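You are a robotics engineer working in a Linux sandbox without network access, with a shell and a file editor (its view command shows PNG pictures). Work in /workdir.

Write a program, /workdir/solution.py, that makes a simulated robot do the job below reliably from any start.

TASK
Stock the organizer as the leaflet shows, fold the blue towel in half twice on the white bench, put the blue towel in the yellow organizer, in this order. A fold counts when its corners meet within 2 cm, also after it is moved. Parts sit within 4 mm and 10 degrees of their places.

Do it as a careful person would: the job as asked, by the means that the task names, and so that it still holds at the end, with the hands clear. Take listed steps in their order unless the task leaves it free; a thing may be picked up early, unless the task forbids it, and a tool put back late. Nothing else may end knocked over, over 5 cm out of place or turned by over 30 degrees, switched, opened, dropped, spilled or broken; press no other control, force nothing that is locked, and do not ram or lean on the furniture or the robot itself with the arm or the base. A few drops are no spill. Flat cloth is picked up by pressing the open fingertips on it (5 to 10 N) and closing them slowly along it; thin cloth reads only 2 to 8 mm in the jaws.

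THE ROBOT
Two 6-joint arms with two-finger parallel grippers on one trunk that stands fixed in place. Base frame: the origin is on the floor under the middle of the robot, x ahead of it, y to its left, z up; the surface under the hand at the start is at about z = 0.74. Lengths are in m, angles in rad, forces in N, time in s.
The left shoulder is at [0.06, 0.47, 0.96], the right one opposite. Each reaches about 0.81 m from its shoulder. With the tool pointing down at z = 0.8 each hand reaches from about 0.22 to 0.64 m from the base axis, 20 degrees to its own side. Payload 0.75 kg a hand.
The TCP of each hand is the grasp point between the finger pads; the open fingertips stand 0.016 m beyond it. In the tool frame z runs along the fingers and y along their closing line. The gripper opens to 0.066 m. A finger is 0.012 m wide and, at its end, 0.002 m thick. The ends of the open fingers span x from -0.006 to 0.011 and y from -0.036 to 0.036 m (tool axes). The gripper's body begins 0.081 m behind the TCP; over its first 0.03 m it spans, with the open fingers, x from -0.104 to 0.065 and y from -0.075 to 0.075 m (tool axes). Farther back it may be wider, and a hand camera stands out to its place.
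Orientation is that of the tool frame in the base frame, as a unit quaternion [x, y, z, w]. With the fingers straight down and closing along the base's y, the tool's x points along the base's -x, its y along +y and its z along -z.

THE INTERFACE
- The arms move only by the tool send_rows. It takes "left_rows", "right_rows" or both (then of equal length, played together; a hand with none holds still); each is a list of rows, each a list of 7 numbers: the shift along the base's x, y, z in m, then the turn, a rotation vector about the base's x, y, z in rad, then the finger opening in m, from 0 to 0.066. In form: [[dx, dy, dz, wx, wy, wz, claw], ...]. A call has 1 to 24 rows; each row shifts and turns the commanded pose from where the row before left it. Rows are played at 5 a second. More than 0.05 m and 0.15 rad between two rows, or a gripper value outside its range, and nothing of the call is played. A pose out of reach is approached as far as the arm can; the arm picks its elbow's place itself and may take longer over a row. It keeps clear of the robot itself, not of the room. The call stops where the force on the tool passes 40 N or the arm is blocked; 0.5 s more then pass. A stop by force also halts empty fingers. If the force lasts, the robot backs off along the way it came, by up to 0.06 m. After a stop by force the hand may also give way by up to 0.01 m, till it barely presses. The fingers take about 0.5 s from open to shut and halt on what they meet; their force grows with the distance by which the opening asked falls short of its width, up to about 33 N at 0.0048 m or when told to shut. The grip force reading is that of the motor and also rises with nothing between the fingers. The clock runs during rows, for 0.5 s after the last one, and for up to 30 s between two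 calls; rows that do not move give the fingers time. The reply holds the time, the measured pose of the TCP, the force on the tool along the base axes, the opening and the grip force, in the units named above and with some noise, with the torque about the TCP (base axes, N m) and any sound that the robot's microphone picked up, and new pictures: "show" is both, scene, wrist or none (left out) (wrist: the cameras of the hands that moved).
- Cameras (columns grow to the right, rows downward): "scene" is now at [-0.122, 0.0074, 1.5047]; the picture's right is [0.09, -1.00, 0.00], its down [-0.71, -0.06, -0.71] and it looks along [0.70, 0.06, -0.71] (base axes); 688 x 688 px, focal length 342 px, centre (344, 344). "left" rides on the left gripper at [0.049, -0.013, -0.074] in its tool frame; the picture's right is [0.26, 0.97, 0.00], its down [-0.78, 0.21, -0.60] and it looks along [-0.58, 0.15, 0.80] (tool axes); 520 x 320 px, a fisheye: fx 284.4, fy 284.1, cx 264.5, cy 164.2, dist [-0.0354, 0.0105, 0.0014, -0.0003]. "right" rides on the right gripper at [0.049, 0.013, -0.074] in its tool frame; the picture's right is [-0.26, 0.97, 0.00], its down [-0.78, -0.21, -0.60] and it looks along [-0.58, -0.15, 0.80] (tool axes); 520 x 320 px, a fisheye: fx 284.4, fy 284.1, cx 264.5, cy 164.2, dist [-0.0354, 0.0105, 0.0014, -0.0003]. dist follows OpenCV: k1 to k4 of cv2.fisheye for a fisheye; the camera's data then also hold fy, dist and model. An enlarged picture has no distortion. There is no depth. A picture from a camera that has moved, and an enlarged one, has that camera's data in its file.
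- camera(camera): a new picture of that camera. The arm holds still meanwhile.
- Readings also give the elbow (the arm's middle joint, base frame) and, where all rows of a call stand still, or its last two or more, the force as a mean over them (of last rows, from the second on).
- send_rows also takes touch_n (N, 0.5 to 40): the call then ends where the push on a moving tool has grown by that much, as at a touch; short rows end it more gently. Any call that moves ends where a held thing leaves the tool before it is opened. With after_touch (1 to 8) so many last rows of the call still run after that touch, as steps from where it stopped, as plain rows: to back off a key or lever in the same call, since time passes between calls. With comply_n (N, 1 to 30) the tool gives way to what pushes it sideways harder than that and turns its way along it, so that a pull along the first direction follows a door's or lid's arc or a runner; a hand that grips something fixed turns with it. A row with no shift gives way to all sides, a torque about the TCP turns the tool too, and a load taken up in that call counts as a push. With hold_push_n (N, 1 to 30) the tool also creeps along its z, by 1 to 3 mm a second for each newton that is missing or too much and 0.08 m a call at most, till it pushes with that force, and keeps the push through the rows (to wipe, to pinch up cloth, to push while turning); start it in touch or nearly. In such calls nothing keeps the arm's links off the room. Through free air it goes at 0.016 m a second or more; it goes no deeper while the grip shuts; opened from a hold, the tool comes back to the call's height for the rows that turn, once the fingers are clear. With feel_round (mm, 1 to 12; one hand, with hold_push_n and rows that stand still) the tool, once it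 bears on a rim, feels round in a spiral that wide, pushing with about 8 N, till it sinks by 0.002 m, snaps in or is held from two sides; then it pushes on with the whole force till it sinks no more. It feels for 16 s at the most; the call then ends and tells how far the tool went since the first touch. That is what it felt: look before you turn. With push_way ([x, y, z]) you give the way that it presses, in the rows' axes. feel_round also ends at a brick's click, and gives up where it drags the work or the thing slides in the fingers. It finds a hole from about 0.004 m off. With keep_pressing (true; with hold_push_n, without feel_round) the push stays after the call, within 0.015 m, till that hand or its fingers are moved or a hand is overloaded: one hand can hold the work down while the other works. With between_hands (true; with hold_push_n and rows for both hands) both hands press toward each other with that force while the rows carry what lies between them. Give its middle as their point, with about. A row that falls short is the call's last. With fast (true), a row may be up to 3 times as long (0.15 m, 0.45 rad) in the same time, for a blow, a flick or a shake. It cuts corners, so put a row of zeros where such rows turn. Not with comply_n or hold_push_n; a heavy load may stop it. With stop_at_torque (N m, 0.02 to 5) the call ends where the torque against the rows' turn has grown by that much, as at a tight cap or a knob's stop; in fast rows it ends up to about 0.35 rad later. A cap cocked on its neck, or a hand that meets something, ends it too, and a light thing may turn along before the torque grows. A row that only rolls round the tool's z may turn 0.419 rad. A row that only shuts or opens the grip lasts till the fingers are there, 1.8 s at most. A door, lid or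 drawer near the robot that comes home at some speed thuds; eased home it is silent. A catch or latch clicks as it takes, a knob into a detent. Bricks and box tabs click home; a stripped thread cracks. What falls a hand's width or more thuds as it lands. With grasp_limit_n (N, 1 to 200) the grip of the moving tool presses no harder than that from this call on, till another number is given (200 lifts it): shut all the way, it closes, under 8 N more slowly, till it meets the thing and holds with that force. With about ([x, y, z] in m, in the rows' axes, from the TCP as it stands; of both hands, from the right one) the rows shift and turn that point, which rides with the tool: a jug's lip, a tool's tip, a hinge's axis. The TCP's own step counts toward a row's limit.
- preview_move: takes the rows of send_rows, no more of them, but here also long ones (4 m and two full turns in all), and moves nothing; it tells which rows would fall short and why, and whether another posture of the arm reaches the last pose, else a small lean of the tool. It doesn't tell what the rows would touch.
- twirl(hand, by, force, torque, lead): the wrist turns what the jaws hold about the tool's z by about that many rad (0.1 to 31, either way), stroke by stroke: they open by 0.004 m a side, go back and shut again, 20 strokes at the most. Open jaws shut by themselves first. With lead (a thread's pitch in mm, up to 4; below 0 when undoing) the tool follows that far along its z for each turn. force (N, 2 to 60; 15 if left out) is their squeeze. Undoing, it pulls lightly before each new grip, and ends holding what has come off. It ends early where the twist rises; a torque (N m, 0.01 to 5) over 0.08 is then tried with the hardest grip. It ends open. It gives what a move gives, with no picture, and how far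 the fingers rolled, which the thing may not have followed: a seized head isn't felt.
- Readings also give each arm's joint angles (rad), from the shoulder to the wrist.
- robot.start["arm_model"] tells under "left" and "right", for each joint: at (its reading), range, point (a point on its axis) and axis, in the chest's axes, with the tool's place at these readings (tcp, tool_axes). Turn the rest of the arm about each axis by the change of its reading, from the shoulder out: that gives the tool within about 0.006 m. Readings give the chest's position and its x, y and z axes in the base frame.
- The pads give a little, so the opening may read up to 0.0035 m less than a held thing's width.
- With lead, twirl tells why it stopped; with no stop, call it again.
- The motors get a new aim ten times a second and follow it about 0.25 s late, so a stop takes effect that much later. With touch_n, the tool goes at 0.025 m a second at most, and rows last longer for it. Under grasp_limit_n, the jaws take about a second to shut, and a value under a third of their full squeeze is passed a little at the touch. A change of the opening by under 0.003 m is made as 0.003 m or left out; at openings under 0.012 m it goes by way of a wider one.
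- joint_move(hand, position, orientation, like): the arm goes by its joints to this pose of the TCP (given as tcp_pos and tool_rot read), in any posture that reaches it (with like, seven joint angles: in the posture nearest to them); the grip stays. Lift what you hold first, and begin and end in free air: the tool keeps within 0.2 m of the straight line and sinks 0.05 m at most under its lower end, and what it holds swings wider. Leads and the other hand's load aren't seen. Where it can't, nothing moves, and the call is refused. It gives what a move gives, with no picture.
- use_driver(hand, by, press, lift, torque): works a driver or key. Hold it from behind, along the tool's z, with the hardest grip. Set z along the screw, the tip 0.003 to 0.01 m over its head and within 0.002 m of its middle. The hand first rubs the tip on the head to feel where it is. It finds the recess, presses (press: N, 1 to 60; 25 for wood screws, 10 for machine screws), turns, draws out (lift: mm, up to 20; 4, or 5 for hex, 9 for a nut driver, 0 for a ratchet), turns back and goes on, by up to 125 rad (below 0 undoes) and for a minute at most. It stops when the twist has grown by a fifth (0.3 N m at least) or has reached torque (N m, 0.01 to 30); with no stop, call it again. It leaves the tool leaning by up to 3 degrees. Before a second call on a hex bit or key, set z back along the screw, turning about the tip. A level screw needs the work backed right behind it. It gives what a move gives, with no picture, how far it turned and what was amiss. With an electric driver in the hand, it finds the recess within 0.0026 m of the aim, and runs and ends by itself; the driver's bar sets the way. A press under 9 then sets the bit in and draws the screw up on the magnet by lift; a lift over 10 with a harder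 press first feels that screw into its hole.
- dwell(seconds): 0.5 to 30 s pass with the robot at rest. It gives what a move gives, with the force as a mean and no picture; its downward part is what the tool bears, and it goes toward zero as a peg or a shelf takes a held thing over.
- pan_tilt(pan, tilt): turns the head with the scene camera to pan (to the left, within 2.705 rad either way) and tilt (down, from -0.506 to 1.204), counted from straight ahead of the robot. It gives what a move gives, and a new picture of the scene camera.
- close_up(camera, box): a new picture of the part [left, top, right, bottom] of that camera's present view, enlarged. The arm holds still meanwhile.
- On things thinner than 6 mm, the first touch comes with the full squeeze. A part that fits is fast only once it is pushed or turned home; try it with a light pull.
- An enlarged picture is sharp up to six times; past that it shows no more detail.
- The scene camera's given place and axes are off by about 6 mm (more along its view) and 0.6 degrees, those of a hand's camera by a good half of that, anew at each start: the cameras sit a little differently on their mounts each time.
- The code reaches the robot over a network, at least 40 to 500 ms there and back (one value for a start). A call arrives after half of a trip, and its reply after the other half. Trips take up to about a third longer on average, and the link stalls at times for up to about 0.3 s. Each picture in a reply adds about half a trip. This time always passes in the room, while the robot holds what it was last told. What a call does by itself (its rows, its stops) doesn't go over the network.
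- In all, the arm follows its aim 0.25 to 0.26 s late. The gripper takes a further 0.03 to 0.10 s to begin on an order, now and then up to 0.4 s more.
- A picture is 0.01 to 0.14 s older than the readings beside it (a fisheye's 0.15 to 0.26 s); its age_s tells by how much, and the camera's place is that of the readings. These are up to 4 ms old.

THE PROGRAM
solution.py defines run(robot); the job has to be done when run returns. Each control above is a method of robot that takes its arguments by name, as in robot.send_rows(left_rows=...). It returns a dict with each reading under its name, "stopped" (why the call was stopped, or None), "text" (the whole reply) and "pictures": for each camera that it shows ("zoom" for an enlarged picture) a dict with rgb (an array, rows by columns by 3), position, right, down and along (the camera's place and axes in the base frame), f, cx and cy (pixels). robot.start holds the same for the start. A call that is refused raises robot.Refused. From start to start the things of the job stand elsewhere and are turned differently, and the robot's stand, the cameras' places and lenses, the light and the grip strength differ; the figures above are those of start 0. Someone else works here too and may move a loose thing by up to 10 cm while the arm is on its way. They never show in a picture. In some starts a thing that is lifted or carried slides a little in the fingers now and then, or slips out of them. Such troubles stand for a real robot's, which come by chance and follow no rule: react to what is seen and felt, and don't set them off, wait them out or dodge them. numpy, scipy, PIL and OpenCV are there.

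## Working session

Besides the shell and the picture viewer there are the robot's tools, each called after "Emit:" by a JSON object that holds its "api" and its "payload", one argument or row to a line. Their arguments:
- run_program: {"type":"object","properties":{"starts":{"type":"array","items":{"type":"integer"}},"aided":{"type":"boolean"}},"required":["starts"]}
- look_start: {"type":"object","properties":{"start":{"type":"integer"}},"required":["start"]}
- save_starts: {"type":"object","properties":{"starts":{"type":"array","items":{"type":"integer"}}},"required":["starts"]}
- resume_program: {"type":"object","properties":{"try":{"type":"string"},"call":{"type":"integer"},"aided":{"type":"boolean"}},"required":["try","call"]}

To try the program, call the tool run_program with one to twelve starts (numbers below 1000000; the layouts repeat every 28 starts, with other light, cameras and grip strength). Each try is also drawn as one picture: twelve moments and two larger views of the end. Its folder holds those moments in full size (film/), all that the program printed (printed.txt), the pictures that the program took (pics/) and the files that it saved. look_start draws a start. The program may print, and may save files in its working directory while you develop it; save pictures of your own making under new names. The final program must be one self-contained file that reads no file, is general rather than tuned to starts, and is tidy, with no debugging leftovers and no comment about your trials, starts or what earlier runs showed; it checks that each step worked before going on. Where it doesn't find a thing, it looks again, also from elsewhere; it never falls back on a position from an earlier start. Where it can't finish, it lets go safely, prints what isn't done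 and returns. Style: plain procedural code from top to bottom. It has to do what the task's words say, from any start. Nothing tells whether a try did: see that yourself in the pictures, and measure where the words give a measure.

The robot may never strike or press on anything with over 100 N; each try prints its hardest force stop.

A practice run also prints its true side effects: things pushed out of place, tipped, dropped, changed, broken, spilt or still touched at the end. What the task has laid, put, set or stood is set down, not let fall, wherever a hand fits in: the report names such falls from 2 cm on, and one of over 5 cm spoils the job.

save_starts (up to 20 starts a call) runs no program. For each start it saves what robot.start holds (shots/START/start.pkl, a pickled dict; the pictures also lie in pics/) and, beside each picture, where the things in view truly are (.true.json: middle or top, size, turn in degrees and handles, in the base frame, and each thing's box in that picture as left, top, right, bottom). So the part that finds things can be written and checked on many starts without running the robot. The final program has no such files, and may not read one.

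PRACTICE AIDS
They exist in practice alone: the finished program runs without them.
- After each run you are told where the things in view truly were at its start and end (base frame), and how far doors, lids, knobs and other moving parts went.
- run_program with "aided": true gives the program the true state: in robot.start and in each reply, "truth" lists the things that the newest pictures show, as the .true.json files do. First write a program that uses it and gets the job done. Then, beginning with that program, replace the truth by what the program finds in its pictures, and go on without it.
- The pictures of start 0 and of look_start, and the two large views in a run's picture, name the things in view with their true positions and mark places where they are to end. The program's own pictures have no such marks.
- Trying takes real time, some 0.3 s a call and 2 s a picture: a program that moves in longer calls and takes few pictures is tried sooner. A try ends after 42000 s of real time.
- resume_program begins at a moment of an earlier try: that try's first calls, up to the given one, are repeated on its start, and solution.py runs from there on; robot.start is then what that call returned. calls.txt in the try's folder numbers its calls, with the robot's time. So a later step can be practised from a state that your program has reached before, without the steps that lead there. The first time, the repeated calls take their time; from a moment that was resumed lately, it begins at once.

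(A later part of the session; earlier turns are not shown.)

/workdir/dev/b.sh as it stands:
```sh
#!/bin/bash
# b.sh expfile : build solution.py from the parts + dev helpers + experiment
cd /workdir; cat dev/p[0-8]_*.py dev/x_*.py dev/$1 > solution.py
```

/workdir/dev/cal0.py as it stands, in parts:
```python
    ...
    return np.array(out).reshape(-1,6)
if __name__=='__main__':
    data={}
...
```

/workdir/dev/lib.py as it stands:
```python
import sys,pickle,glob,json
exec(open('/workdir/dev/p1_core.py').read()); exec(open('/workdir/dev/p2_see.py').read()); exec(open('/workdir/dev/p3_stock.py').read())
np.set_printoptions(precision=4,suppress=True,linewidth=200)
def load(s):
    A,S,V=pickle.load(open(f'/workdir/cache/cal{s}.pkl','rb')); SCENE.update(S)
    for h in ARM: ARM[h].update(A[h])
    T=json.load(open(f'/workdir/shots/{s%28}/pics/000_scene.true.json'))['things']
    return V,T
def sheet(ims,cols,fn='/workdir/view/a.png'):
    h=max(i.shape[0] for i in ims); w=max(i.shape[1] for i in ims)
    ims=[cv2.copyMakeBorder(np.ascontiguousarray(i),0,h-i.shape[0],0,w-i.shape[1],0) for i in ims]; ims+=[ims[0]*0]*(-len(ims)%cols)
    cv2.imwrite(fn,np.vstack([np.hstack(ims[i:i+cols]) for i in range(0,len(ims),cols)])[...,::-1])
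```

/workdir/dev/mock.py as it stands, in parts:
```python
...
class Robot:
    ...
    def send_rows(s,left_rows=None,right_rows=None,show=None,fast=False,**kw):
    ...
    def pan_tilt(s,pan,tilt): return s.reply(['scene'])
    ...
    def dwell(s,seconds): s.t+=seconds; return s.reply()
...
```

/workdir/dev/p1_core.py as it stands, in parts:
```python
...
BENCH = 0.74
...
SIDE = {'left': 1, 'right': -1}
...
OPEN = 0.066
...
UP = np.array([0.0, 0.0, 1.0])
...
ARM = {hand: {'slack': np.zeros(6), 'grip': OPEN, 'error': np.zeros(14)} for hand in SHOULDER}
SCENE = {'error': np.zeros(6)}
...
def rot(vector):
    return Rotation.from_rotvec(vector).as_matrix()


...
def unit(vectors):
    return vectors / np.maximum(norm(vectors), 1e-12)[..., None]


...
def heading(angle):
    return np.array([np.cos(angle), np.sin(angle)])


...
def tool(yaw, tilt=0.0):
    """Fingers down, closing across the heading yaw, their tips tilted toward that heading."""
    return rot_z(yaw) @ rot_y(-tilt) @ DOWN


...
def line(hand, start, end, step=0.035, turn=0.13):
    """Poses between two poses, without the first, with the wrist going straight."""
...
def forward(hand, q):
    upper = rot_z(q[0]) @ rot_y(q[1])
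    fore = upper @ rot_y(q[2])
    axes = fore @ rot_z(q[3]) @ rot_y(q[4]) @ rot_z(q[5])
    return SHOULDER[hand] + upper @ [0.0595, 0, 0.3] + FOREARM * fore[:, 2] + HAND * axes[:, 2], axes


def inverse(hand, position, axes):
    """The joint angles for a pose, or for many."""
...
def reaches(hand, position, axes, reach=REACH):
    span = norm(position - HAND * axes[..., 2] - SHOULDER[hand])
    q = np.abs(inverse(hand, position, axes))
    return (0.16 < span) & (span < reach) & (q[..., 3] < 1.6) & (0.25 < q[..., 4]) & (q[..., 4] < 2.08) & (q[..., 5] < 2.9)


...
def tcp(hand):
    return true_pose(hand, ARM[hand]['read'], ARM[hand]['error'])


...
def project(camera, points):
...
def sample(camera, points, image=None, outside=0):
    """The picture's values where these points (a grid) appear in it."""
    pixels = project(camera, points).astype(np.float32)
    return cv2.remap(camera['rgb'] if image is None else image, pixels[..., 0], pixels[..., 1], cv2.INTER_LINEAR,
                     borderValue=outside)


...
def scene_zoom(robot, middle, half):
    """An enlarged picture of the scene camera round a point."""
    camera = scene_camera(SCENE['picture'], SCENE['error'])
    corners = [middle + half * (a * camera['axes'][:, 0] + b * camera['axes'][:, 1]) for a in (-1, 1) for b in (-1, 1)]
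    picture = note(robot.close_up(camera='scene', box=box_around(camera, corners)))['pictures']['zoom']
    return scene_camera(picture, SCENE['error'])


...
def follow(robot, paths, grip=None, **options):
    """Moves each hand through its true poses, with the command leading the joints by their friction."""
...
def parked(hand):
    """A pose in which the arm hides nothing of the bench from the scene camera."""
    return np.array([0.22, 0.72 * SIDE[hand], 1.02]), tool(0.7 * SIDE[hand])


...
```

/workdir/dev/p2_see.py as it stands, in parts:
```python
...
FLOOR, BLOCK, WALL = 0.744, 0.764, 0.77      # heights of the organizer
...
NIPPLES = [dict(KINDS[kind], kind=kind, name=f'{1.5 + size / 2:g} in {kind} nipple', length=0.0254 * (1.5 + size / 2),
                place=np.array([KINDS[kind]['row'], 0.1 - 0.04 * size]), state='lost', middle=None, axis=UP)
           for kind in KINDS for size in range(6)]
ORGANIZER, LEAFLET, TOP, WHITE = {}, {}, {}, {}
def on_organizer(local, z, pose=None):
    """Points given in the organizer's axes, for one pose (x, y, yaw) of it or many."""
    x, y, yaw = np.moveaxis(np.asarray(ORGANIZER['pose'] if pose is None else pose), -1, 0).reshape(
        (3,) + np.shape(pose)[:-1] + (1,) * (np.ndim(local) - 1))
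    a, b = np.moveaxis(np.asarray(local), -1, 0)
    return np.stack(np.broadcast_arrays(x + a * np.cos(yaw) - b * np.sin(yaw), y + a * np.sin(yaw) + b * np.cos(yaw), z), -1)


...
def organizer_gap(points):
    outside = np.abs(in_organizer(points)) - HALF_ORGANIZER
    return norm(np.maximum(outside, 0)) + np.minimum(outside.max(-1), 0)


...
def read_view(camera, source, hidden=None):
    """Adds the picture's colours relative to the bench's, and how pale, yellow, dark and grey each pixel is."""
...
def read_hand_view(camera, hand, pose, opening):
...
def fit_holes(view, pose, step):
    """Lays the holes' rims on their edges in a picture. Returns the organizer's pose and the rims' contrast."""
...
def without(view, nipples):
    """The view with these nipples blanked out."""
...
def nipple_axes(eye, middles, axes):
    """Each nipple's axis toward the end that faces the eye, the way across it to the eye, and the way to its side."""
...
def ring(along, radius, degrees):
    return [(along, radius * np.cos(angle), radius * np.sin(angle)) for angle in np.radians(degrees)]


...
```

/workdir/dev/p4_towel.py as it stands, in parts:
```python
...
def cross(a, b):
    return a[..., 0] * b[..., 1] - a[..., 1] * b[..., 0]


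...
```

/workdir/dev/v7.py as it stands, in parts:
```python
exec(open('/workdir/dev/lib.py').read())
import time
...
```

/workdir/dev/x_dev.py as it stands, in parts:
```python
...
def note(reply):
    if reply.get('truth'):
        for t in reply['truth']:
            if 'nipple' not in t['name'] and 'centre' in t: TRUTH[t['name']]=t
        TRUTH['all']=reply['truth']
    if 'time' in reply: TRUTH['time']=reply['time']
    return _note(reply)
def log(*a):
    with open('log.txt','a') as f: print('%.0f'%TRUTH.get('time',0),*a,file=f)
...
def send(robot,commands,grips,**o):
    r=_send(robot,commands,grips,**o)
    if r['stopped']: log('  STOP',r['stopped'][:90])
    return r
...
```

Emit:
{"api": "run_program", "payload": {
  "starts": [0,7,8,5],
  "aided": true
}}

```text
start 0: the program ran to its end; ended at 465 s after 367 calls; force stops 0; side effects: none; picture: runs/019_start0/film.png
truly, at the start (base frame, m): yellow organizer middle [0.462, 0.026, 0.755], turned -81.0 degrees; brass pipe nipple middle [0.318, -0.196, 0.759], turned -177.0 degrees; brass pipe nipple middle [0.632, -0.241, 0.765], turned 127.0 degrees; brass pipe nipple middle [0.553, -0.187, 0.772], turned 106.0 degrees; brass pipe nipple middle [0.576, -0.286, 0.778], turned -31.0 degrees; brass pipe nipple middle [0.661, -0.173, 0.784], turned -54.0 degrees; brass pipe nipple middle [0.438, -0.279, 0.791], turned -87.0 degrees; black pipe nipple middle [0.552, -0.35, 0.759], turned -84.0 degrees; black pipe nipple middle [0.343, -0.355, 0.765], turned -179.0 degrees; black pipe nipple middle [0.451, -0.177, 0.772], turned -65.0 degrees; black pipe nipple middle [0.296, -0.277, 0.778], turned 66.0 degrees; black pipe nipple middle [0.35, -0.257, 0.784], turned 119.0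 degrees; black pipe nipple middle [0.504, -0.215, 0.791], turned 176.0 degrees; blue towel middle [0.475, 0.37, 0.755], its own corners [[0.439, 0.372, 0.741], [0.402, 0.289, 0.764], [0.508, 0.244, 0.741], [0.585, 0.468, 0.741]], 36% lying open; white bench top [0.595, 0.215, 0.74], turned -90.0 degrees; yellow organizer top [0.516, 0.034, 0.744], turned -81.0 degrees
truly, at the end (base frame, m): yellow organizer middle [0.462, 0.026, 0.755], turned -81.0 degrees; brass pipe nipple middle [0.312, 0.098, 0.773], turned -164.0 degrees; brass pipe nipple middle [0.32, 0.066, 0.769], turned 156.0 degrees; brass pipe nipple middle [0.327, 0.026, 0.776], turned 166.0 degrees; brass pipe nipple middle [0.332, -0.013, 0.782], turned 45.0 degrees; brass pipe nipple middle [0.339, -0.049, 0.789], turned 7.0 degrees; brass pipe nipple middle [0.343, -0.077, 0.802], turned -23.0 degrees; black pipe nipple middle [0.367, 0.112, 0.763], turned -39.0 degrees; black pipe nipple middle [0.375, 0.075, 0.769], turned 45.0 degrees; black pipe nipple middle [0.381, 0.035, 0.776], turned 11.0 degrees; black pipe nipple middle [0.386, -0.005, 0.782], turned 111.0 degrees; black pipe nipple middle [0.391, -0.046, 0.788], turned 163.0 degrees; black pipe nipple middle [0.454, -0.075, 0.769], turned -127.0 degrees; blue towel middle [0.475, 0.37, 0.755], its own corners [[0.439, 0.372, 0.741], [0.402, 0.289, 0.764], [0.508, 0.244, 0.741], [0.585, 0.468, 0.741]], 36% lying open; white bench top [0.595, 0.215, 0.74], turned -90.0 degrees; yellow organizer top [0.516, 0.034, 0.744], turned -81.0 degrees

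start 7: the program ran to its end; ended at 376 s after 307 calls; force stops 0; side effects: none; picture: runs/019_start7/film.png
truly, at the start (base frame, m): yellow organizer middle [0.514, 0.013, 0.755], turned -59.0 degrees; brass pipe nipple middle [0.39, -0.431, 0.759], turned -79.0 degrees; brass pipe nipple middle [0.627, -0.418, 0.765], turned -92.0 degrees; brass pipe nipple middle [0.658, -0.353, 0.772], turned 11.0 degrees; brass pipe nipple middle [0.317, -0.402, 0.778], turned -113.0 degrees; brass pipe nipple middle [0.546, -0.348, 0.784], turned -71.0 degrees; brass pipe nipple middle [0.603, -0.295, 0.791], turned -93.0 degrees; black pipe nipple middle [0.33, -0.281, 0.759], turned -46.0 degrees; black pipe nipple middle [0.455, -0.307, 0.765], turned 80.0 degrees; black pipe nipple middle [0.506, -0.253, 0.772], turned -53.0 degrees; black pipe nipple middle [0.413, -0.247, 0.778], turned 46.0 degrees; black pipe nipple middle [0.685, -0.255, 0.784], turned 71.0 degrees; black pipe nipple middle [0.376, -0.366, 0.791], turned -1.0 degrees; blue towel middle [0.542, 0.415, 0.759], its own corners [[0.508, 0.411, 0.741], [0.472, 0.345, 0.779], [0.486, 0.354, 0.769], [0.66, 0.499, 0.741]], 28% lying open; white bench top [0.645, 0.165, 0.74], turned -90.0 degrees; yellow organizer top [0.561, 0.041, 0.744], turned -59.0 degrees
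truly, at the end (base frame, m): yellow organizer middle [0.515, 0.013, 0.755], turned -60.0 degrees; brass pipe nipple middle [0.351, 0.032, 0.763], turned -94.0 degrees; brass pipe nipple middle [0.37, -0.002, 0.769], turned 13.0 degrees; brass pipe nipple middle [0.39, -0.037, 0.776], turned 97.0 degrees; brass pipe nipple middle [0.409, -0.073, 0.782], turned -23.0 degrees; brass pipe nipple middle [0.429, -0.106, 0.788], turned 19.0 degrees; brass pipe nipple middle [0.45, -0.141, 0.795], turned -3.0 degrees; black pipe nipple middle [0.396, 0.058, 0.763], turned 135.0 degrees; black pipe nipple middle [0.415, 0.023, 0.769], turned 99.0 degrees; black pipe nipple middle [0.433, -0.01, 0.776], turned 22.0 degrees; black pipe nipple middle [0.456, -0.044, 0.782], turned 120.0 degrees; black pipe nipple middle [0.476, -0.081, 0.788], turned -169.0 degrees; black pipe nipple middle [0.494, -0.113, 0.795], turned 89.0 degrees; blue towel middle [0.542, 0.415, 0.759], its own corners [[0.508, 0.411, 0.741], [0.472, 0.345, 0.779], [0.486, 0.354, 0.769], [0.66, 0.499, 0.741]], 28% lying open; white bench top [0.645, 0.165, 0.74], turned -90.0 degrees; yellow organizer top [0.562, 0.041, 0.744], turned -60.0 degrees

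start 8: the program ran to its end; ended at 430 s after 340 calls; force stops 0; side effects: none; picture: runs/019_start8/film.png
truly, at the start (base frame, m): yellow organizer middle [0.463, 0.069, 0.755], turned -90.0 degrees; brass pipe nipple middle [0.351, -0.344, 0.759], turned -5.0 degrees; brass pipe nipple middle [0.392, -0.268, 0.765], turned 15.0 degrees; brass pipe nipple middle [0.575, -0.324, 0.772], turned -14.0 degrees; brass pipe nipple middle [0.585, -0.185, 0.778], turned -59.0 degrees; brass pipe nipple middle [0.66, -0.266, 0.784], turned -92.0 degrees; brass pipe nipple middle [0.402, -0.135, 0.791], turned -70.0 degrees; black pipe nipple middle [0.542, -0.383, 0.759], turned -26.0 degrees; black pipe nipple middle [0.44, -0.207, 0.765], turned 59.0 degrees; black pipe nipple middle [0.319, -0.215, 0.772], turned -148.0 degrees; black pipe nipple middle [0.31, -0.29, 0.778], turned -125.0 degrees; black pipe nipple middle [0.387, -0.215, 0.784], turned 111.0 degrees; black pipe nipple middle [0.578, -0.233, 0.791], turned -139.0 degrees; blue towel middle [0.55, 0.379, 0.755], its own corners [[0.518, 0.353, 0.741], [0.513, 0.286, 0.771], [0.61, 0.261, 0.741], [0.599, 0.508, 0.741]], 34% lying open; white bench top [0.595, 0.215, 0.74], turned -90.0 degrees; yellow organizer top [0.518, 0.069, 0.744], turned -90.0 degrees
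truly, at the end (base frame, m): yellow organizer middle [0.463, 0.069, 0.755], turned -90.0 degrees; brass pipe nipple middle [0.328, 0.167, 0.763], turned -109.0 degrees; brass pipe nipple middle [0.33, 0.127, 0.769], turned -60.0 degrees; brass pipe nipple middle [0.328, 0.087, 0.776], turned 46.0 degrees; brass pipe nipple middle [0.329, 0.047, 0.782], turned -58.0 degrees; brass pipe nipple middle [0.331, -0.026, 0.774], turned 0.0 degrees; brass pipe nipple middle [0.142, -0.135, 0.056], turned 91.0 degrees; black pipe nipple middle [0.452, 0.07, 0.763], turned 19.0 degrees; black pipe nipple middle [0.389, 0.138, 0.776], turned -19.0 degrees; black pipe nipple middle [0.382, 0.087, 0.776], turned 32.0 degrees; black pipe nipple middle [0.382, 0.049, 0.782], turned -76.0 degrees; black pipe nipple middle [0.384, 0.01, 0.788], turned 125.0 degrees; black pipe nipple middle [0.384, -0.031, 0.795], turned -109.0 degrees; blue towel middle [0.55, 0.379, 0.755], its own corners [[0.518, 0.353, 0.741], [0.513, 0.286, 0.771], [0.61, 0.261, 0.741], [0.599, 0.508, 0.741]], 34% lying open; white bench top [0.595, 0.215, 0.74], turned -90.0 degrees; yellow organizer top [0.518, 0.069, 0.744], turned -90.0 degrees

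start 5: the program ran to its end; ended at 557 s after 409 calls; force stops 0; side effects: none; picture: runs/019_start5/film.png
truly, at the start (base frame, m): yellow organizer middle [0.485, 0.12, 0.755], turned -87.0 degrees; brass pipe nipple middle [0.593, -0.073, 0.759], turned 70.0 degrees; brass pipe nipple middle [0.359, -0.244, 0.765], turned 86.0 degrees; brass pipe nipple middle [0.37, -0.148, 0.772], turned -150.0 degrees; brass pipe nipple middle [0.32, -0.045, 0.778], turned 89.0 degrees; brass pipe nipple middle [0.415, -0.241, 0.784], turned -114.0 degrees; brass pipe nipple middle [0.539, -0.17, 0.791], turned -79.0 degrees; black pipe nipple middle [0.427, -0.128, 0.759], turned 21.0 degrees; black pipe nipple middle [0.339, -0.385, 0.765], turned 126.0 degrees; black pipe nipple middle [0.516, -0.239, 0.772], turned 152.0 degrees; black pipe nipple middle [0.311, -0.286, 0.778], turned 128.0 degrees; black pipe nipple middle [0.385, -0.325, 0.784], turned -179.0 degrees; black pipe nipple middle [0.324, -0.094, 0.791], turned 130.0 degrees; blue towel middle [0.5, 0.449, 0.759], its own corners [[0.463, 0.455, 0.741], [0.405, 0.389, 0.772], [0.457, 0.411, 0.767], [0.614, 0.537, 0.741]], 29% lying open; white bench top [0.595, 0.215, 0.74], turned -90.0 degrees; yellow organizer top [0.54, 0.123, 0.744], turned -87.0 degrees
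truly, at the end (base frame, m): yellow organizer middle [0.485, 0.12, 0.755], turned -87.0 degrees; brass pipe nipple middle [0.349, 0.213, 0.763], turned 133.0 degrees; brass pipe nipple middle [0.349, 0.174, 0.769], turned -29.0 degrees; brass pipe nipple middle [0.35, 0.134, 0.776], turned 88.0 degrees; brass pipe nipple middle [0.352, 0.095, 0.782], turned 98.0 degrees; brass pipe nipple middle [0.354, 0.053, 0.788], turned -84.0 degrees; brass pipe nipple middle [0.357, 0.014, 0.795], turned -34.0 degrees; black pipe nipple middle [0.402, 0.215, 0.763], turned 80.0 degrees; black pipe nipple middle [0.351, -0.423, 0.753], turned -167.0 degrees; black pipe nipple middle [0.404, 0.141, 0.777], turned 35.0 degrees; black pipe nipple middle [0.408, 0.11, 0.791], turned -25.0 degrees; black pipe nipple middle [0.404, 0.076, 0.794], turned 35.0 degrees; black pipe nipple middle [0.408, 0.018, 0.795], turned 116.0 degrees; blue towel middle [0.5, 0.449, 0.759], its own corners [[0.463, 0.455, 0.741], [0.405, 0.389, 0.772], [0.457, 0.411, 0.767], [0.614, 0.537, 0.741]], 29% lying open; white bench top [0.595, 0.215, 0.74], turned -90.0 degrees; yellow organizer top [0.54, 0.123, 0.744], turned -87.0 degrees
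```

```bash
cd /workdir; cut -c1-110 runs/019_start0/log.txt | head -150
```

```text
5 FOUND {'pose': array([0.468 , 0.0222, 0.1413])} {'pose': array([ 0.7442, -0.0522, -0.0087])} ['0.79', '0.78'
5 MOVE 1.5 in brass nipple right cost 3.0 tilt 0.30 hole
23   look score 0.81 sharp 0.57 [0.5, 0.5] [-0.9, -0.3] back [85]
27     above [0.9, -0.5, 24.1]
28     down [0.2, 0.7, -0.0]
30     shut w 0.0198 [4.4, -0.6, 16.6] [-0.301  0.002 -0.954]
34     over [2.9, -1.5, 36.3] w 0.0198
34     holes 0.27 [-2.3, 1.1, 0.0]
35     rim [-1.4, -2.2, 23.2]
39     aimed [-1.1, 0.1, 20.8]
41     in [-0.2, 1.4, 18.0] [1.8 4.3 3.7]
43     rim [0.1, 1.0, 18.6]
47     aimed [0.5, 0.6, 22.6]
48     in [-0.5, 0.4, 15.9] [ -4.3 -13.1   7.1]
50     end [1.3, 4.9, 15.7] [ 0.3 -0.5 11.6]
53 MOVE 2 in brass nipple right cost 0.7 tilt 0.30 hole
58   look score 0.86 sharp 0.56 [1.0, 0.0] [-0.6, -0.3] back [45]
62     above [-0.5, 4.0, 24.6]
65     down [-0.9, -0.9, 2.6]
68     shut w 0.02 [3.8, -0.4, 14.5] [-0.305 -0.002 -0.952]
74     over [3.6, -0.9, 40.0] w 0.02
74     holes 0.28 [0.1, -0.5, 0.0]
76     rim [-0.2, -0.7, 28.3]
80     aimed [-0.1, 0.4, 26.5]
81     in [0.6, 0.9, 14.5] [0.5 2.1 3.7]
83     end [0.7, 0.6, 3.7] [2.2 4.3 4.2]
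86 MOVE 2.5 in brass nipple right cost 0.1 tilt 0.00 hole
91   look score 0.72 sharp 0.59 [0.5, 0.5] [-0.1, -0.1] back [45]
94     above [0.8, -1.1, 22.8]
97     down [2.1, 1.5, 2.3]
101     shut w 0.02 [2.0, 0.7, 19.4] [ 0.004  0.001 -1.   ]
106     over [2.3, 1.9, 41.1] w 0.02
106     holes 0.31 [1.1, 1.1, 0.0]
108     rim [-0.4, -0.9, 27.5]
112     aimed [2.0, 0.1, 23.5]
113     in [3.7, 1.5, 17.1] [-0.6  1.4  6.5]
115     rim [0.9, 2.3, 21.4]
116     aimed [-0.4, 0.1, 22.0]
118     in [-0.8, -0.6, 16.1] [ 5.5 10.   4.5]
119     rim [-1.4, -0.3, 22.1]
124     aimed [-0.1, 1.0, 25.2]
125     in [-0.7, -0.8, 11.6] [2.8 2.8 4.9]
127     end [-0.5, -1.7, 2.6] [ 1.1 -0.8  4. ]
130 MOVE 3 in brass nipple right cost 0.1 tilt 0.00 hole
135   look score 0.72 sharp 0.57 [0.5, -0.5] [-0.1, -0.1] back [45]
138     above [-0.6, 1.5, 22.2]
141     down [0.3, 1.3, 2.0]
145     shut w 0.02 [2.6, 0.7, 26.2] [-0.004  0.003 -1.   ]
151     over [0.6, -1.2, 41.7] w 0.02
151     holes 0.28 [-0.2, -0.2, 0.0]
152     rim [1.2, 0.1, 26.0]
153     aimed [0.3, -0.0, 24.5]
155     in [0.1, -0.2, 16.1] [ 0.9 -0.8  8.5]
157     rim [-1.7, 1.5, 18.3]
160     aimed [0.3, -0.2, 22.5]
162     in [-0.6, -1.3, 14.7] [2.6 3.1 3.8]
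163     end [-0.8, -1.9, 2.7] [3.6 3.9 3.9]
166 MOVE 3.5 in brass nipple right cost 1.6 tilt 0.55 hole
171   look score 0.73 sharp 0.50 [0.0, -1.0] [-1.2, 0.0] back [45]
174     above [1.2, -0.3, 23.0]
177     down [-2.3, -1.1, -0.9]
180     shut w 0.02 [14.1, 0.1, 29.6] [-0.528 -0.005 -0.849]
185     over [0.7, -1.6, 43.5] w 0.02
185     holes 0.31 [0.6, -3.2, 0.0]
187     rim [-1.6, 1.9, 26.4]
191     aimed [0.2, -0.0, 23.6]
193     in [3.3, 3.5, 18.0] [-0.9 -2.2  8.7]
194     rim [-1.5, -1.7, 18.7]
198     aimed [-1.3, 0.5, 22.5]
200     in [-1.3, -0.6, 12.6] [2.3 2.2 4.1]
201     end [-1.4, -1.0, 3.3] [2.7 0.7 3.9]
204 MOVE 4 in brass nipple right cost 0.1 tilt 0.00 hole
209   look score 0.71 sharp 0.57 [0.5, 0.0] [-0.3, 0.0] back [45]
212     above [-4.0, -0.7, 22.0]
216     down [2.2, -0.4, 2.1]
219     shut w 0.02 [0.5, -0.7, 41.4] [ 0.007  0.003 -1.   ]
224     over [-0.2, -1.8, 41.2] w 0.02
224     holes 0.20 [-0.8, -1.0, 0.0]
226     rim [0.1, 0.3, 26.3]
226     aimed [0.1, 0.3, 26.3]
227     in [2.8, 4.8, 17.5] [ 4.4  7.5 10.8]
229     rim [-1.7, -2.6, 17.4]
232     aimed [-0.2, 0.4, 18.0]
234     in [1.3, 2.7, 17.3] [-1.5 -1.3  8.7]
235     rim [-0.3, -0.5, 19.4]
239     aimed [0.6, 0.7, 23.7]
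241     in [-0.7, 0.2, 17.4] [ 2.5  4.  11.3]
243     end [0.6, 10.1, 15.1] [ 3.7 11.8 21.5]
246 MOVE 1.5 in black nipple right cost 3.0 tilt 0.42 hole
251   look score 0.85 sharp 0.49 [1.0, -0.5] [0.0, 0.0] back [45]
254     above [-3.6, 0.6, 23.0]
256     down [1.4, 0.3, 0.4]
260     shut w 0.025 [4.4, 0.3, 16.6] [-0.4   -0.002 -0.916]
265     over [1.4, 0.2, 41.5] w 0.025
265     holes 0.27 [0.0, 2.8, 0.0]
266     rim [0.6, -3.1, 24.9]
269     aimed [-0.1, -0.0, 20.7]
271     in [0.4, 1.0, 16.8] [1.9 5.4 3.2]
273     rim [1.5, 2.9, 25.2]
276     aimed [-0.2, -0.3, 26.0]
277     in [0.1, -0.9, 12.8] [2.3 4.9 4.3]
279     end [0.3, -0.8, 6.3] [ 5.3 10.8  4.1]
282 MOVE 2 in black nipple right cost 1.1 tilt 0.30 hole
291   look score 0.65 sharp 0.56 [0.0, 1.5] [-0.7, -0.4] back [45]
294     above [0.3, 0.4, 22.8]
295     down [-0.5, -0.4, 1.1]
297     shut w 0.0255 [5.1, 0.2, 14.4] [-0.296  0.    -0.955]
306     over [2.6, -0.3, 36.3] w 0.0255
306     holes 0.23 [1.9, 0.9, 0.0]
308     rim [0.4, -1.8, 21.7]
312     aimed [-0.7, 1.1, 23.1]
314     in [-0.2, -0.5, 14.4] [ -7.  -10.7   3. ]
315     end [0.6, 0.1, 4.8] [2.4 4.7 4.1]
318 MOVE 2.5 in black nipple right cost 0.6 tilt 0.15 hole
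324   look score 0.60 sharp 0.51 [-0.5, -0.5] [0.1, -0.2] back [45]
327     above [1.3, 1.5, 21.9]
330     down [-0.5, -0.1, 1.8]
331     shut w 0.0255 [3.2, -0.0, 23.1] [-0.15   0.001 -0.989]
336     over [-1.7, -1.2, 39.9] w 0.0255
336     holes 0.30 [-0.1, 0.1, 0.0]
338     rim [0.7, -0.4, 26.9]
339     aimed [0.5, 0.0, 25.9]
341     in [0.8, 1.2, 16.5] [-1.8 -5.  10.3]
342     rim [-0.7, -0.6, 15.9]
345     aimed [0.5, 0.0, 17.3]
347     in [0.3, 1.8, 13.7] [-6.3 -8.8  2.9]
348     end [0.6, 1.6, 6.4] [3.  3.8 3.8]
351 MOVE 3 in black nipple right cost 0.4 tilt 0.00 hole
356   look score 0.70 sharp 0.52 [1.0, 0.5] [-0.6, -0.6] back [45]
359     above [0.1, 2.0, 22.8]
362     down [0.4, -0.9, 2.8]
363     shut w 0.0253 [1.4, 1.2, 30.5] [-0.002 -0.004 -1.   ]
368     over [-0.1, -1.6, 33.9] w 0.0253
368     holes 0.19 [1.4, 0.8, 0.0]
370     rim [-0.3, -1.9, 25.7]
373     aimed [-0.3, -0.2, 25.2]
375     in [-1.6, -2.3, 12.0] [-6.3 -7.7  1.4]
376     end [-1.0, -1.4, 4.7] [-4.6 -6.6  1.9]
379 MOVE 3.5 in black nipple right cost 0.4 tilt 0.00 hole
384   look score 0.71 sharp 0.55 [0.5, 0.5] [0.5, -0.1] back [45]
387     above [-2.2, -0.7, 22.5]
390     down [3.2, 0.8, 2.4]
393     shut w 0.0255 [2.3, 0.2, 35.4] [ 0.001 -0.009 -1.   ]
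397     over [0.3, 0.5, 39.5] w 0.0255
397     holes 0.28 [0.7, 0.2, 0.0]
399     rim [1.4, -1.8, 26.5]
403     aimed [0.5, 1.6, 22.4]
405     in [2.7, 4.0, 17.5] [2.6 1.8 6.3]
406     rim [0.5, -0.6, 21.1]
410     aimed [-0.2, 0.8, 23.9]
```

```bash
cd /workdir; cat > dev/kv.py <<'E'
# kv.py RUN_start idx... : overlay the believed nipple and holes on kept views
exec(open('/workdir/dev/lib.py').read())
def kload(fn):
    K=pickle.load(open(fn,'rb')); WHITE.update(K['white']); ORGANIZER['pose']=K['org']
    for n,m in zip(NIPPLES,K['nipples']): n.update(m)
    K['view']=read_hand_view(K['cam'],K['hand'],K['pose'],K['width']) if K['cam']['rgb'].shape[0]<600 else read_view(K['cam'],'scene'); K['n']=NIPPLES[K['k']]; return K
def poly(im,cam,P,col,k,closed=True): cv2.polylines(im,[(((project(cam,P)+.5)*k-.5)*16).astype(np.int32)],closed,col,1,cv2.LINE_AA,4)
def draw_nipple(im,cam,n,mid,ax,col,k):
    F=nipple_axes(cam['pos'],mid,ax)[0]; h=n['length']/2; R=n['radius']
    for r in (ring(h,R,range(0,360,10)),ring(h,n['bore'],range(0,360,10)),ring(-h,R,range(0,360,10))): poly(im,cam,mid+np.array(r)@F,col,k)
    for a in (-84,84): poly(im,cam,mid+np.array([ring(z,R,[a])[0] for z in np.linspace(-h,h,8)])@F,col,k,False)
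def picture(K,k=1.5,held=None,org=None):
    cam=K['view']; im=cv2.resize((255*(cam['rgb']/255.)**0.7).astype(np.uint8),None,fx=k,fy=k,interpolation=cv2.INTER_CUBIC); n=K['n']; p,A=K['pose']; held=K['held'] if held is None else held
    for m in NIPPLES: poly(im,cam,on_organizer(m['place']+m['hole']*heading(np.linspace(0,6.283,40)).T,BLOCK,org),(0,0,255),k)
    if held is not None: draw_nipple(im,cam,n,p+A@held[0],A@held[1],(0,255,0),k)
    elif n['middle'] is not None: draw_nipple(im,cam,n,n['middle'],n['axis'],(255,0,0),k)
    return im
if __name__=='__main__' and sys.argv[0].endswith('kv.py'):
    ims=[]
    for i in sys.argv[2:]:
        fn=glob.glob(f'/workdir/runs/{sys.argv[1]}/k{int(i):03d}_*')[0]; im=picture(kload(fn)); cv2.putText(im,fn.split('/')[-1],(5,20),0,.7,(255,0,0),2); ims.append(im)
    sheet(ims,2)
E
ls runs/019_start0/ | grep '^k' | tr '\n' ' ' | sed 's/.pkl//g' | cut -c1-900; python3 dev/kv.py 019_start0 1 3 4 7 27 28
```

```text
k000_look k001_shut k002_over k003_rim k004_stuck k005_rim k006_end k007_left k008_look k009_shut k010_over k011_rim k012_end k013_left k014_look k015_shut k016_over k017_rim k018_stuck k019_rim k020_stuck k021_rim k022_end k023_left k024_look k025_shut k026_over k027_rim k028_stuck k029_rim k030_end k031_left k032_look k033_shut k034_over k035_rim k036_stuck k037_rim k038_end k039_left k040_look k041_shut k042_over k043_rim k044_stuck k045_rim k046_stuck k047_rim k048_stuck k049_end k050_left k051_look k052_shut k053_over k054_rim k055_stuck k056_rim k057_end k058_left k059_look k060_shut k061_over k062_rim k063_end k064_left k065_look k066_shut k067_over k068_rim k069_stuck k070_rim k071_end k072_left k073_look k074_shut k075_over k076_rim k077_end k078_left k079_look k080_shut k081_over k082_rim k083_stuck k084_rim k085_end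 k086_left k087_look k088_shut k089_over k090_rim k091_stuck k
```

View /workdir/view/a.png

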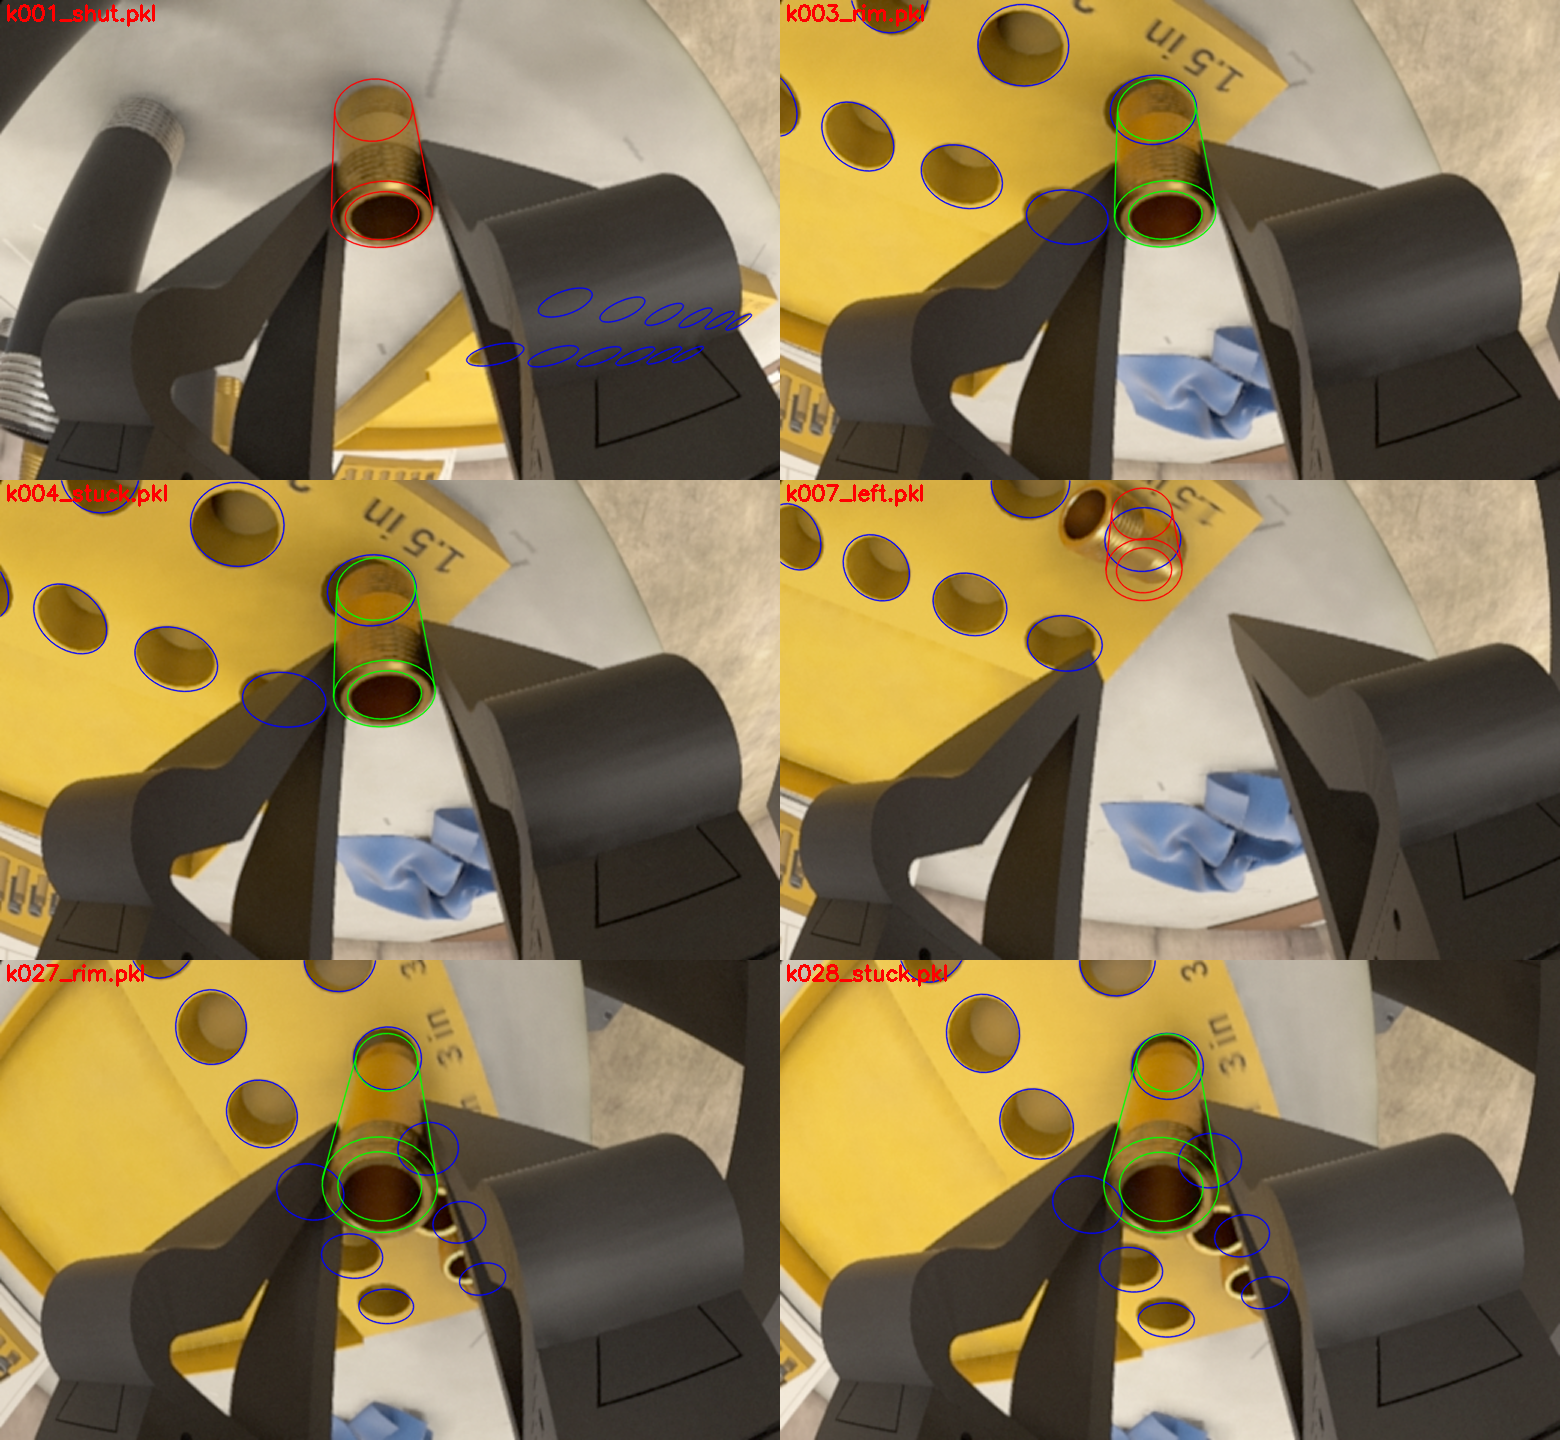

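```bash
cd /workdir; cat > dev/v8.py <<'E'
exec(open('/workdir/dev/kv.py').read())
from scipy.optimize import least_squares
ways=heading(np.linspace(0,2*np.pi,32,endpoint=False)).T
def edges(view,pts,out):
    t=np.arange(-0.003,0.00301,0.0001); P=pts[:,None]+t[:,None]*out[:,None]; c=sample(view,P,view['colour']); g=c[:,8:,0]-c[:,:-8,0]
    ok=(c[...,3].min(1)>0.99)&(g.max(1)>0.05); w=np.maximum(g-0.6*g.max(1,keepdims=True),0); o=(w*t[4:-4]).sum(1)/np.maximum(w.sum(1),1e-9)
    return o,ok
for run in sys.argv[1:]:
  R=[]
  for fn in sorted(glob.glob(f'runs/{run}/k*_rim.pkl')+glob.glob(f'runs/{run}/k*_over.pkl')):
    K=kload(fn); n=K['n']; p,A=K['pose']; n.update(middle=p+A@K['held'][0],axis=A@K['held'][1]); v=without(K['view'],NIPPLES)
    if organizer_gap(n['middle'])>0: continue
    pose,c=fit_holes(v,K['org'],0.001); seat=on_organizer(n['place'],BLOCK,pose)
    def model(x):
        P=on_organizer(np.vstack([m['place']+(m['hole']+x[6])*ways for m in NIPPLES]),BLOCK,pose); return seat+x[:3]+(P-seat)@rot(x[3:6]).T
    out=on_organizer(np.tile(ways,(12,1)),0,(0,0,pose[2])); x=np.zeros(7)
    for it in range(3):
        P=model(x); o,ok=edges(v,P,out); E=P+o[:,None]*out; ray=unit(E-v['pos']); tang=np.cross(UP,out); nrm=unit(np.cross(tang,ray))
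        if ok.sum()<40: break
        f=lambda x:np.r_[(((model(x)-E)*nrm).sum(1))[ok]/0.0002,x/[.003,.003,.003,.004,.004,.02,.001]]
        x=least_squares(f,x,loss='soft_l1',x_scale=0.001).x
    else:
        R.append(np.r_[x*1e3,ok.sum(),np.std(f(x))*0.2,(seat+x[:3]-on_organizer(n['place'],BLOCK,K['org']))[:2]*1e3])
        if len(sys.argv)==2: print(fn[-13:],K['hand'][0],R[-1].round(1))
  print(run,np.median(R,0).round(2),np.std(R,0).round(2))
E
python3 dev/v8.py 019_start0 | head -24; python3 dev/v8.py 019_start0 019_start5 019_start7 019_start8
```

```text
k002_over.pkl r [  3.8   0.7  -5.   -9.6  -1.4  -9.   -0.2 135.    0.1   1.6   1.9]
/k003_rim.pkl r [  3.7  -0.3  -4.8 -10.   -1.9  -3.6  -0.2 120.    0.1   4.    0.5]
/k005_rim.pkl r [  3.9  -0.   -4.8  -9.5  -2.2  -6.5  -0.2 115.    0.1   3.9   0.9]
k010_over.pkl r [  3.2   0.7  -4.4  -9.2  -1.3  -8.   -0.2 142.    0.1   3.3   0.2]
/k011_rim.pkl r [  3.4   0.3  -4.4  -9.5  -1.9  -6.5  -0.2 127.    0.1   3.2   0.9]
k016_over.pkl r [  1.5   0.7  -5.  -13.2  -2.9  -0.9  -0.2 102.    0.1   2.5   1.9]
/k017_rim.pkl r [  2.    0.9  -4.6 -11.1  -3.3  -6.9  -0.2  97.    0.1   1.7   1. ]
/k019_rim.pkl r [  2.2   0.9  -4.7 -11.3  -3.4  -8.6  -0.2  98.    0.1   1.3   1.2]
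/k021_rim.pkl r [  1.4   0.6  -4.2 -11.6  -3.9  -3.9  -0.2  96.    0.1   1.5   1. ]
k026_over.pkl r [  1.3   0.6  -4.5 -11.6  -1.8  -1.9  -0.2 129.    0.1   1.    0.7]
/k027_rim.pkl r [  1.5   0.8  -4.1 -12.   -2.7  -4.7  -0.2 123.    0.1   1.3   1. ]
/k029_rim.pkl r [  1.7   0.8  -4.  -11.7  -1.7  -9.5  -0.2 125.    0.1   1.3   1.1]
k034_over.pkl r [  1.    2.3  -2.4 -15.8  -2.7  -5.3  -0.3  77.    0.1   1.5  -0.6]
/k035_rim.pkl r [ 1.1  1.5 -2.3 -9.2 -6.3  1.9 -0.2 84.   0.1  1.7  3.4]
/k037_rim.pkl r [  1.1   2.   -2.1 -10.6  -4.9  -5.6  -0.2  84.    0.1   1.    3.2]
k042_over.pkl r [  0.8   4.3  -2.8 -12.6  -3.3  -1.4  -0.5 126.    0.2  -0.    3.6]
/k043_rim.pkl r [  0.4   4.1  -2.3 -14.   -2.2  -3.6  -0.5 127.    0.1   0.6   4.6]
/k045_rim.pkl r [  1.1   4.4  -2.4 -12.7  -1.6  -0.3  -0.4 127.    0.1   0.6   5. ]
/k047_rim.pkl r [  1.8   3.8  -2.6 -12.5  -3.    4.6  -0.4 128.    0.1   0.4   4.5]
019_start0 [  1.54   0.82  -4.15 -11.56  -2.65  -4.7   -0.23 123.     0.09   1.53   1.14] [ 1.08  1.47  1.07  1.73  1.23  3.71  0.1  18.8   0.03  1.13  1.61]
019_start0 [  1.54   0.82  -4.15 -11.56  -2.65  -4.7   -0.23 123.     0.09   1.53   1.14] [ 1.08  1.47  1.07  1.73  1.23  3.71  0.1  18.8   0.03  1.13  1.61]
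019_start5 [ 0.44  0.3  -0.51 -2.83  0.21  0.55 -0.24 96.    0.06  0.59  0.13] [ 0.51  0.44  0.9   2.33  1.4   3.52  0.09 28.53  0.07  0.93  0.72]
019_start7 [ -1.23  -0.75   3.02   6.31   0.09   0.74  -0.2  106.     0.07  -1.02  -0.79] [ 1.04  1.11  0.71  1.56  2.13  3.32  0.08 39.21  0.02  0.69  0.7 ]
019_start8 [ 1.02  0.66 -1.91 -4.37 -0.65 -3.42 -0.16 88.    0.06  1.02  0.67] [ 0.71  0.42  0.4   2.43  1.14  3.12  0.06 15.74  0.09  0.53  0.64]
```

```bash
cd /workdir; sed -n 1,12p runs/019_start0/calls.txt | cut -c1-250; grep -h -A0 'STOP\|LOST' runs/019_start*/log.txt | head -20; grep -h ' w 0.0[01]\| w 0.0$' runs/019_start*/log.txt | grep -v '0.019' | head
```

```text
1 3.5 s send_rows
2 4.8 s pan_tilt
3 5.7 s close_up
4 6.2 s close_up
5 6.7 s close_up
6 22.6 s send_rows
7 22.9 s camera
8 24.4 s send_rows
9 26.8 s send_rows
10 28.2 s send_rows
11 29.6 s send_rows
12 29.9 s camera
348   STOP stopped in row 5 (right hand): the held thing left the tool; the commanded pose is now the
--
348 LOST
--
368 LOST
--
264 LOST
348     over [-77.6, -318.4, 101.2] w 0.0
```

```bash
cd /workdir
cat > dev/e7.py <<'E'

WIDE = [((0.36, 0.47, 0.93, 0.0, 0.0), (0.36, -0.36, 0.95, 0.0, 0.0)),
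        ((0.52, 0.55, 0.92, 0.2, 0.0), (0.44, -0.16, 0.95, 0.8, 0.0)),
        ((0.66, 0.60, 0.92, 0.3, 0.5), (0.42, 0.03, 0.94, 0.9, 0.4)),
        ((0.76, 0.52, 0.90, 0.0, 0.7), (0.38, 0.12, 0.92, 1.5, 0.55)),
        ((0.58, 0.58, 0.93, 1.0, 0.0), (0.36, -0.02, 0.96, -0.4, 0.0)),
        ((0.41, 0.60, 0.92, 1.2, 0.0), (0.32, -0.18, 0.94, 2.2, 0.0)),
        ((0.52, 0.38, 0.96, -0.2, -0.35), (0.50, -0.22, 0.95, 1.6, 0.0)),
        ((0.59, 0.42, 0.92, -0.8, 0.0), (0.64, -0.24, 0.95, 0.4, 0.35)),
        ((0.67, 0.36, 0.94, -0.15, 0.45), (0.70, -0.38, 0.95, 0.0, 0.6)),
        ((0.52, 0.25, 0.93, 0.8, 0.0), (0.57, -0.36, 0.95, -0.8, 0.0)),
        ((0.42, 0.12, 0.94, -0.8, 0.0), (0.50, -0.38, 0.97, 0.2, -0.35)),
        ((0.42, -0.03, 0.94, -0.9, 0.4), (0.45, -0.45, 0.95, -1.4, 0.0)),
        ((0.36, 0.05, 0.96, 0.4, 0.0), (0.36, -0.42, 0.95, -1.0, 0.0)),
        ((0.36, 0.30, 0.92, -1.8, 0.0), (0.38, -0.30, 0.95, 1.2, 0.0))]
def run(robot):
    note(robot.start); D = {'start': {k: v for k, v in robot.start.items() if k != 'pictures'}, 'views': {h: [] for h in ARM}, 'sys': []}
    follow(robot, {hand: line(hand, tcp(hand), parked(hand), 0.045) for hand in ARM})
    SCENE['picture'] = note(robot.pan_tilt(pan=0.08, tilt=0.85))['pictures']['scene']
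    SCENE['bench'] = [scene_zoom(robot, np.array([0.55, y, BENCH]), 0.31) for y in (0.5, 0.05, -0.38)]
    for pair in WIDE:
        goals = {h: (np.array(p[:3]), tool(*p[3:])) for h, p in zip(ARM, pair)}
        for h in ARM: assert reaches(h, *goals[h], 0.6), (h, pair)
        follow(robot, {hand: line(hand, tcp(hand), goals[hand], 0.045) for hand in ARM})
        r = send(robot, {hand: [ARM[hand]['read']] * 2 for hand in ARM}, {hand: [OPEN] for hand in ARM}, show='wrist')
        for h in ARM: D['views'][h].append((r['pictures'][h], ARM[h]['read']))
    D['scene'] = dict(SCENE)
    def rec(tag, r): D['sys'].append((tag, r['time'], {h: (C[h].copy(), inverse(h, *ARM[h]['read']), r[h + '_joint angles']) for h in ARM}))
    def step(dq, n, tag):
        cmds = {h: [forward(h, C[h] + dq * k / n) for k in range(n + 1)] for h in ARM}
        r = send(robot, cmds, {h: [OPEN] * n for h in ARM})
        for h in ARM: C[h] = C[h] + dq
        rec(tag, r)
    for x, tilt in ((0.40, 0.0), (0.56, 0.0), (0.68, 0.55)):
        goals = {h: (np.array([x, 0.45 * SIDE[h], 0.96]), tool(0, tilt)) for h in ARM}
        follow(robot, {hand: line(hand, tcp(hand), goals[hand], 0.045) for hand in ARM})
        C = {h: inverse(h, *ARM[h]['read']) for h in ARM}; rec('pose', note(robot.dwell(seconds=0.5)))
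        for w in (1, -1):
            step(w * np.array([0.04, 0.06, 0.06, 0.04, 0.04, 0.04]), 4, 'long')
            for t in (0.5, 1, 2, 4): rec('wait', note(robot.dwell(seconds=t)))
        for k in range(6): step(np.array([0.002, 0.005, 0.005, 0.002, 0.002, 0.002]), 1, 'small')
        for k in range(4): step(-np.array([0.002, 0.012, 0.012, 0.002, 0.002, 0.002]), 1, 'back')
    r = robot.send_rows(right_rows=[[0.04, 0, 0.01, 0, 0, 0, OPEN]] * 4); note(r); log(r['text'][:400]); rec('short', r)
    for t in (0.5, 2, 4): rec('wait', note(robot.dwell(seconds=t)))
    pickle.dump(D, open('data.pkl', 'wb'))
E
dev/b.sh e7.py; python3 dev/mock.py 0
```

```text
mock ok: calls 103 sim s 161 pics 32
```

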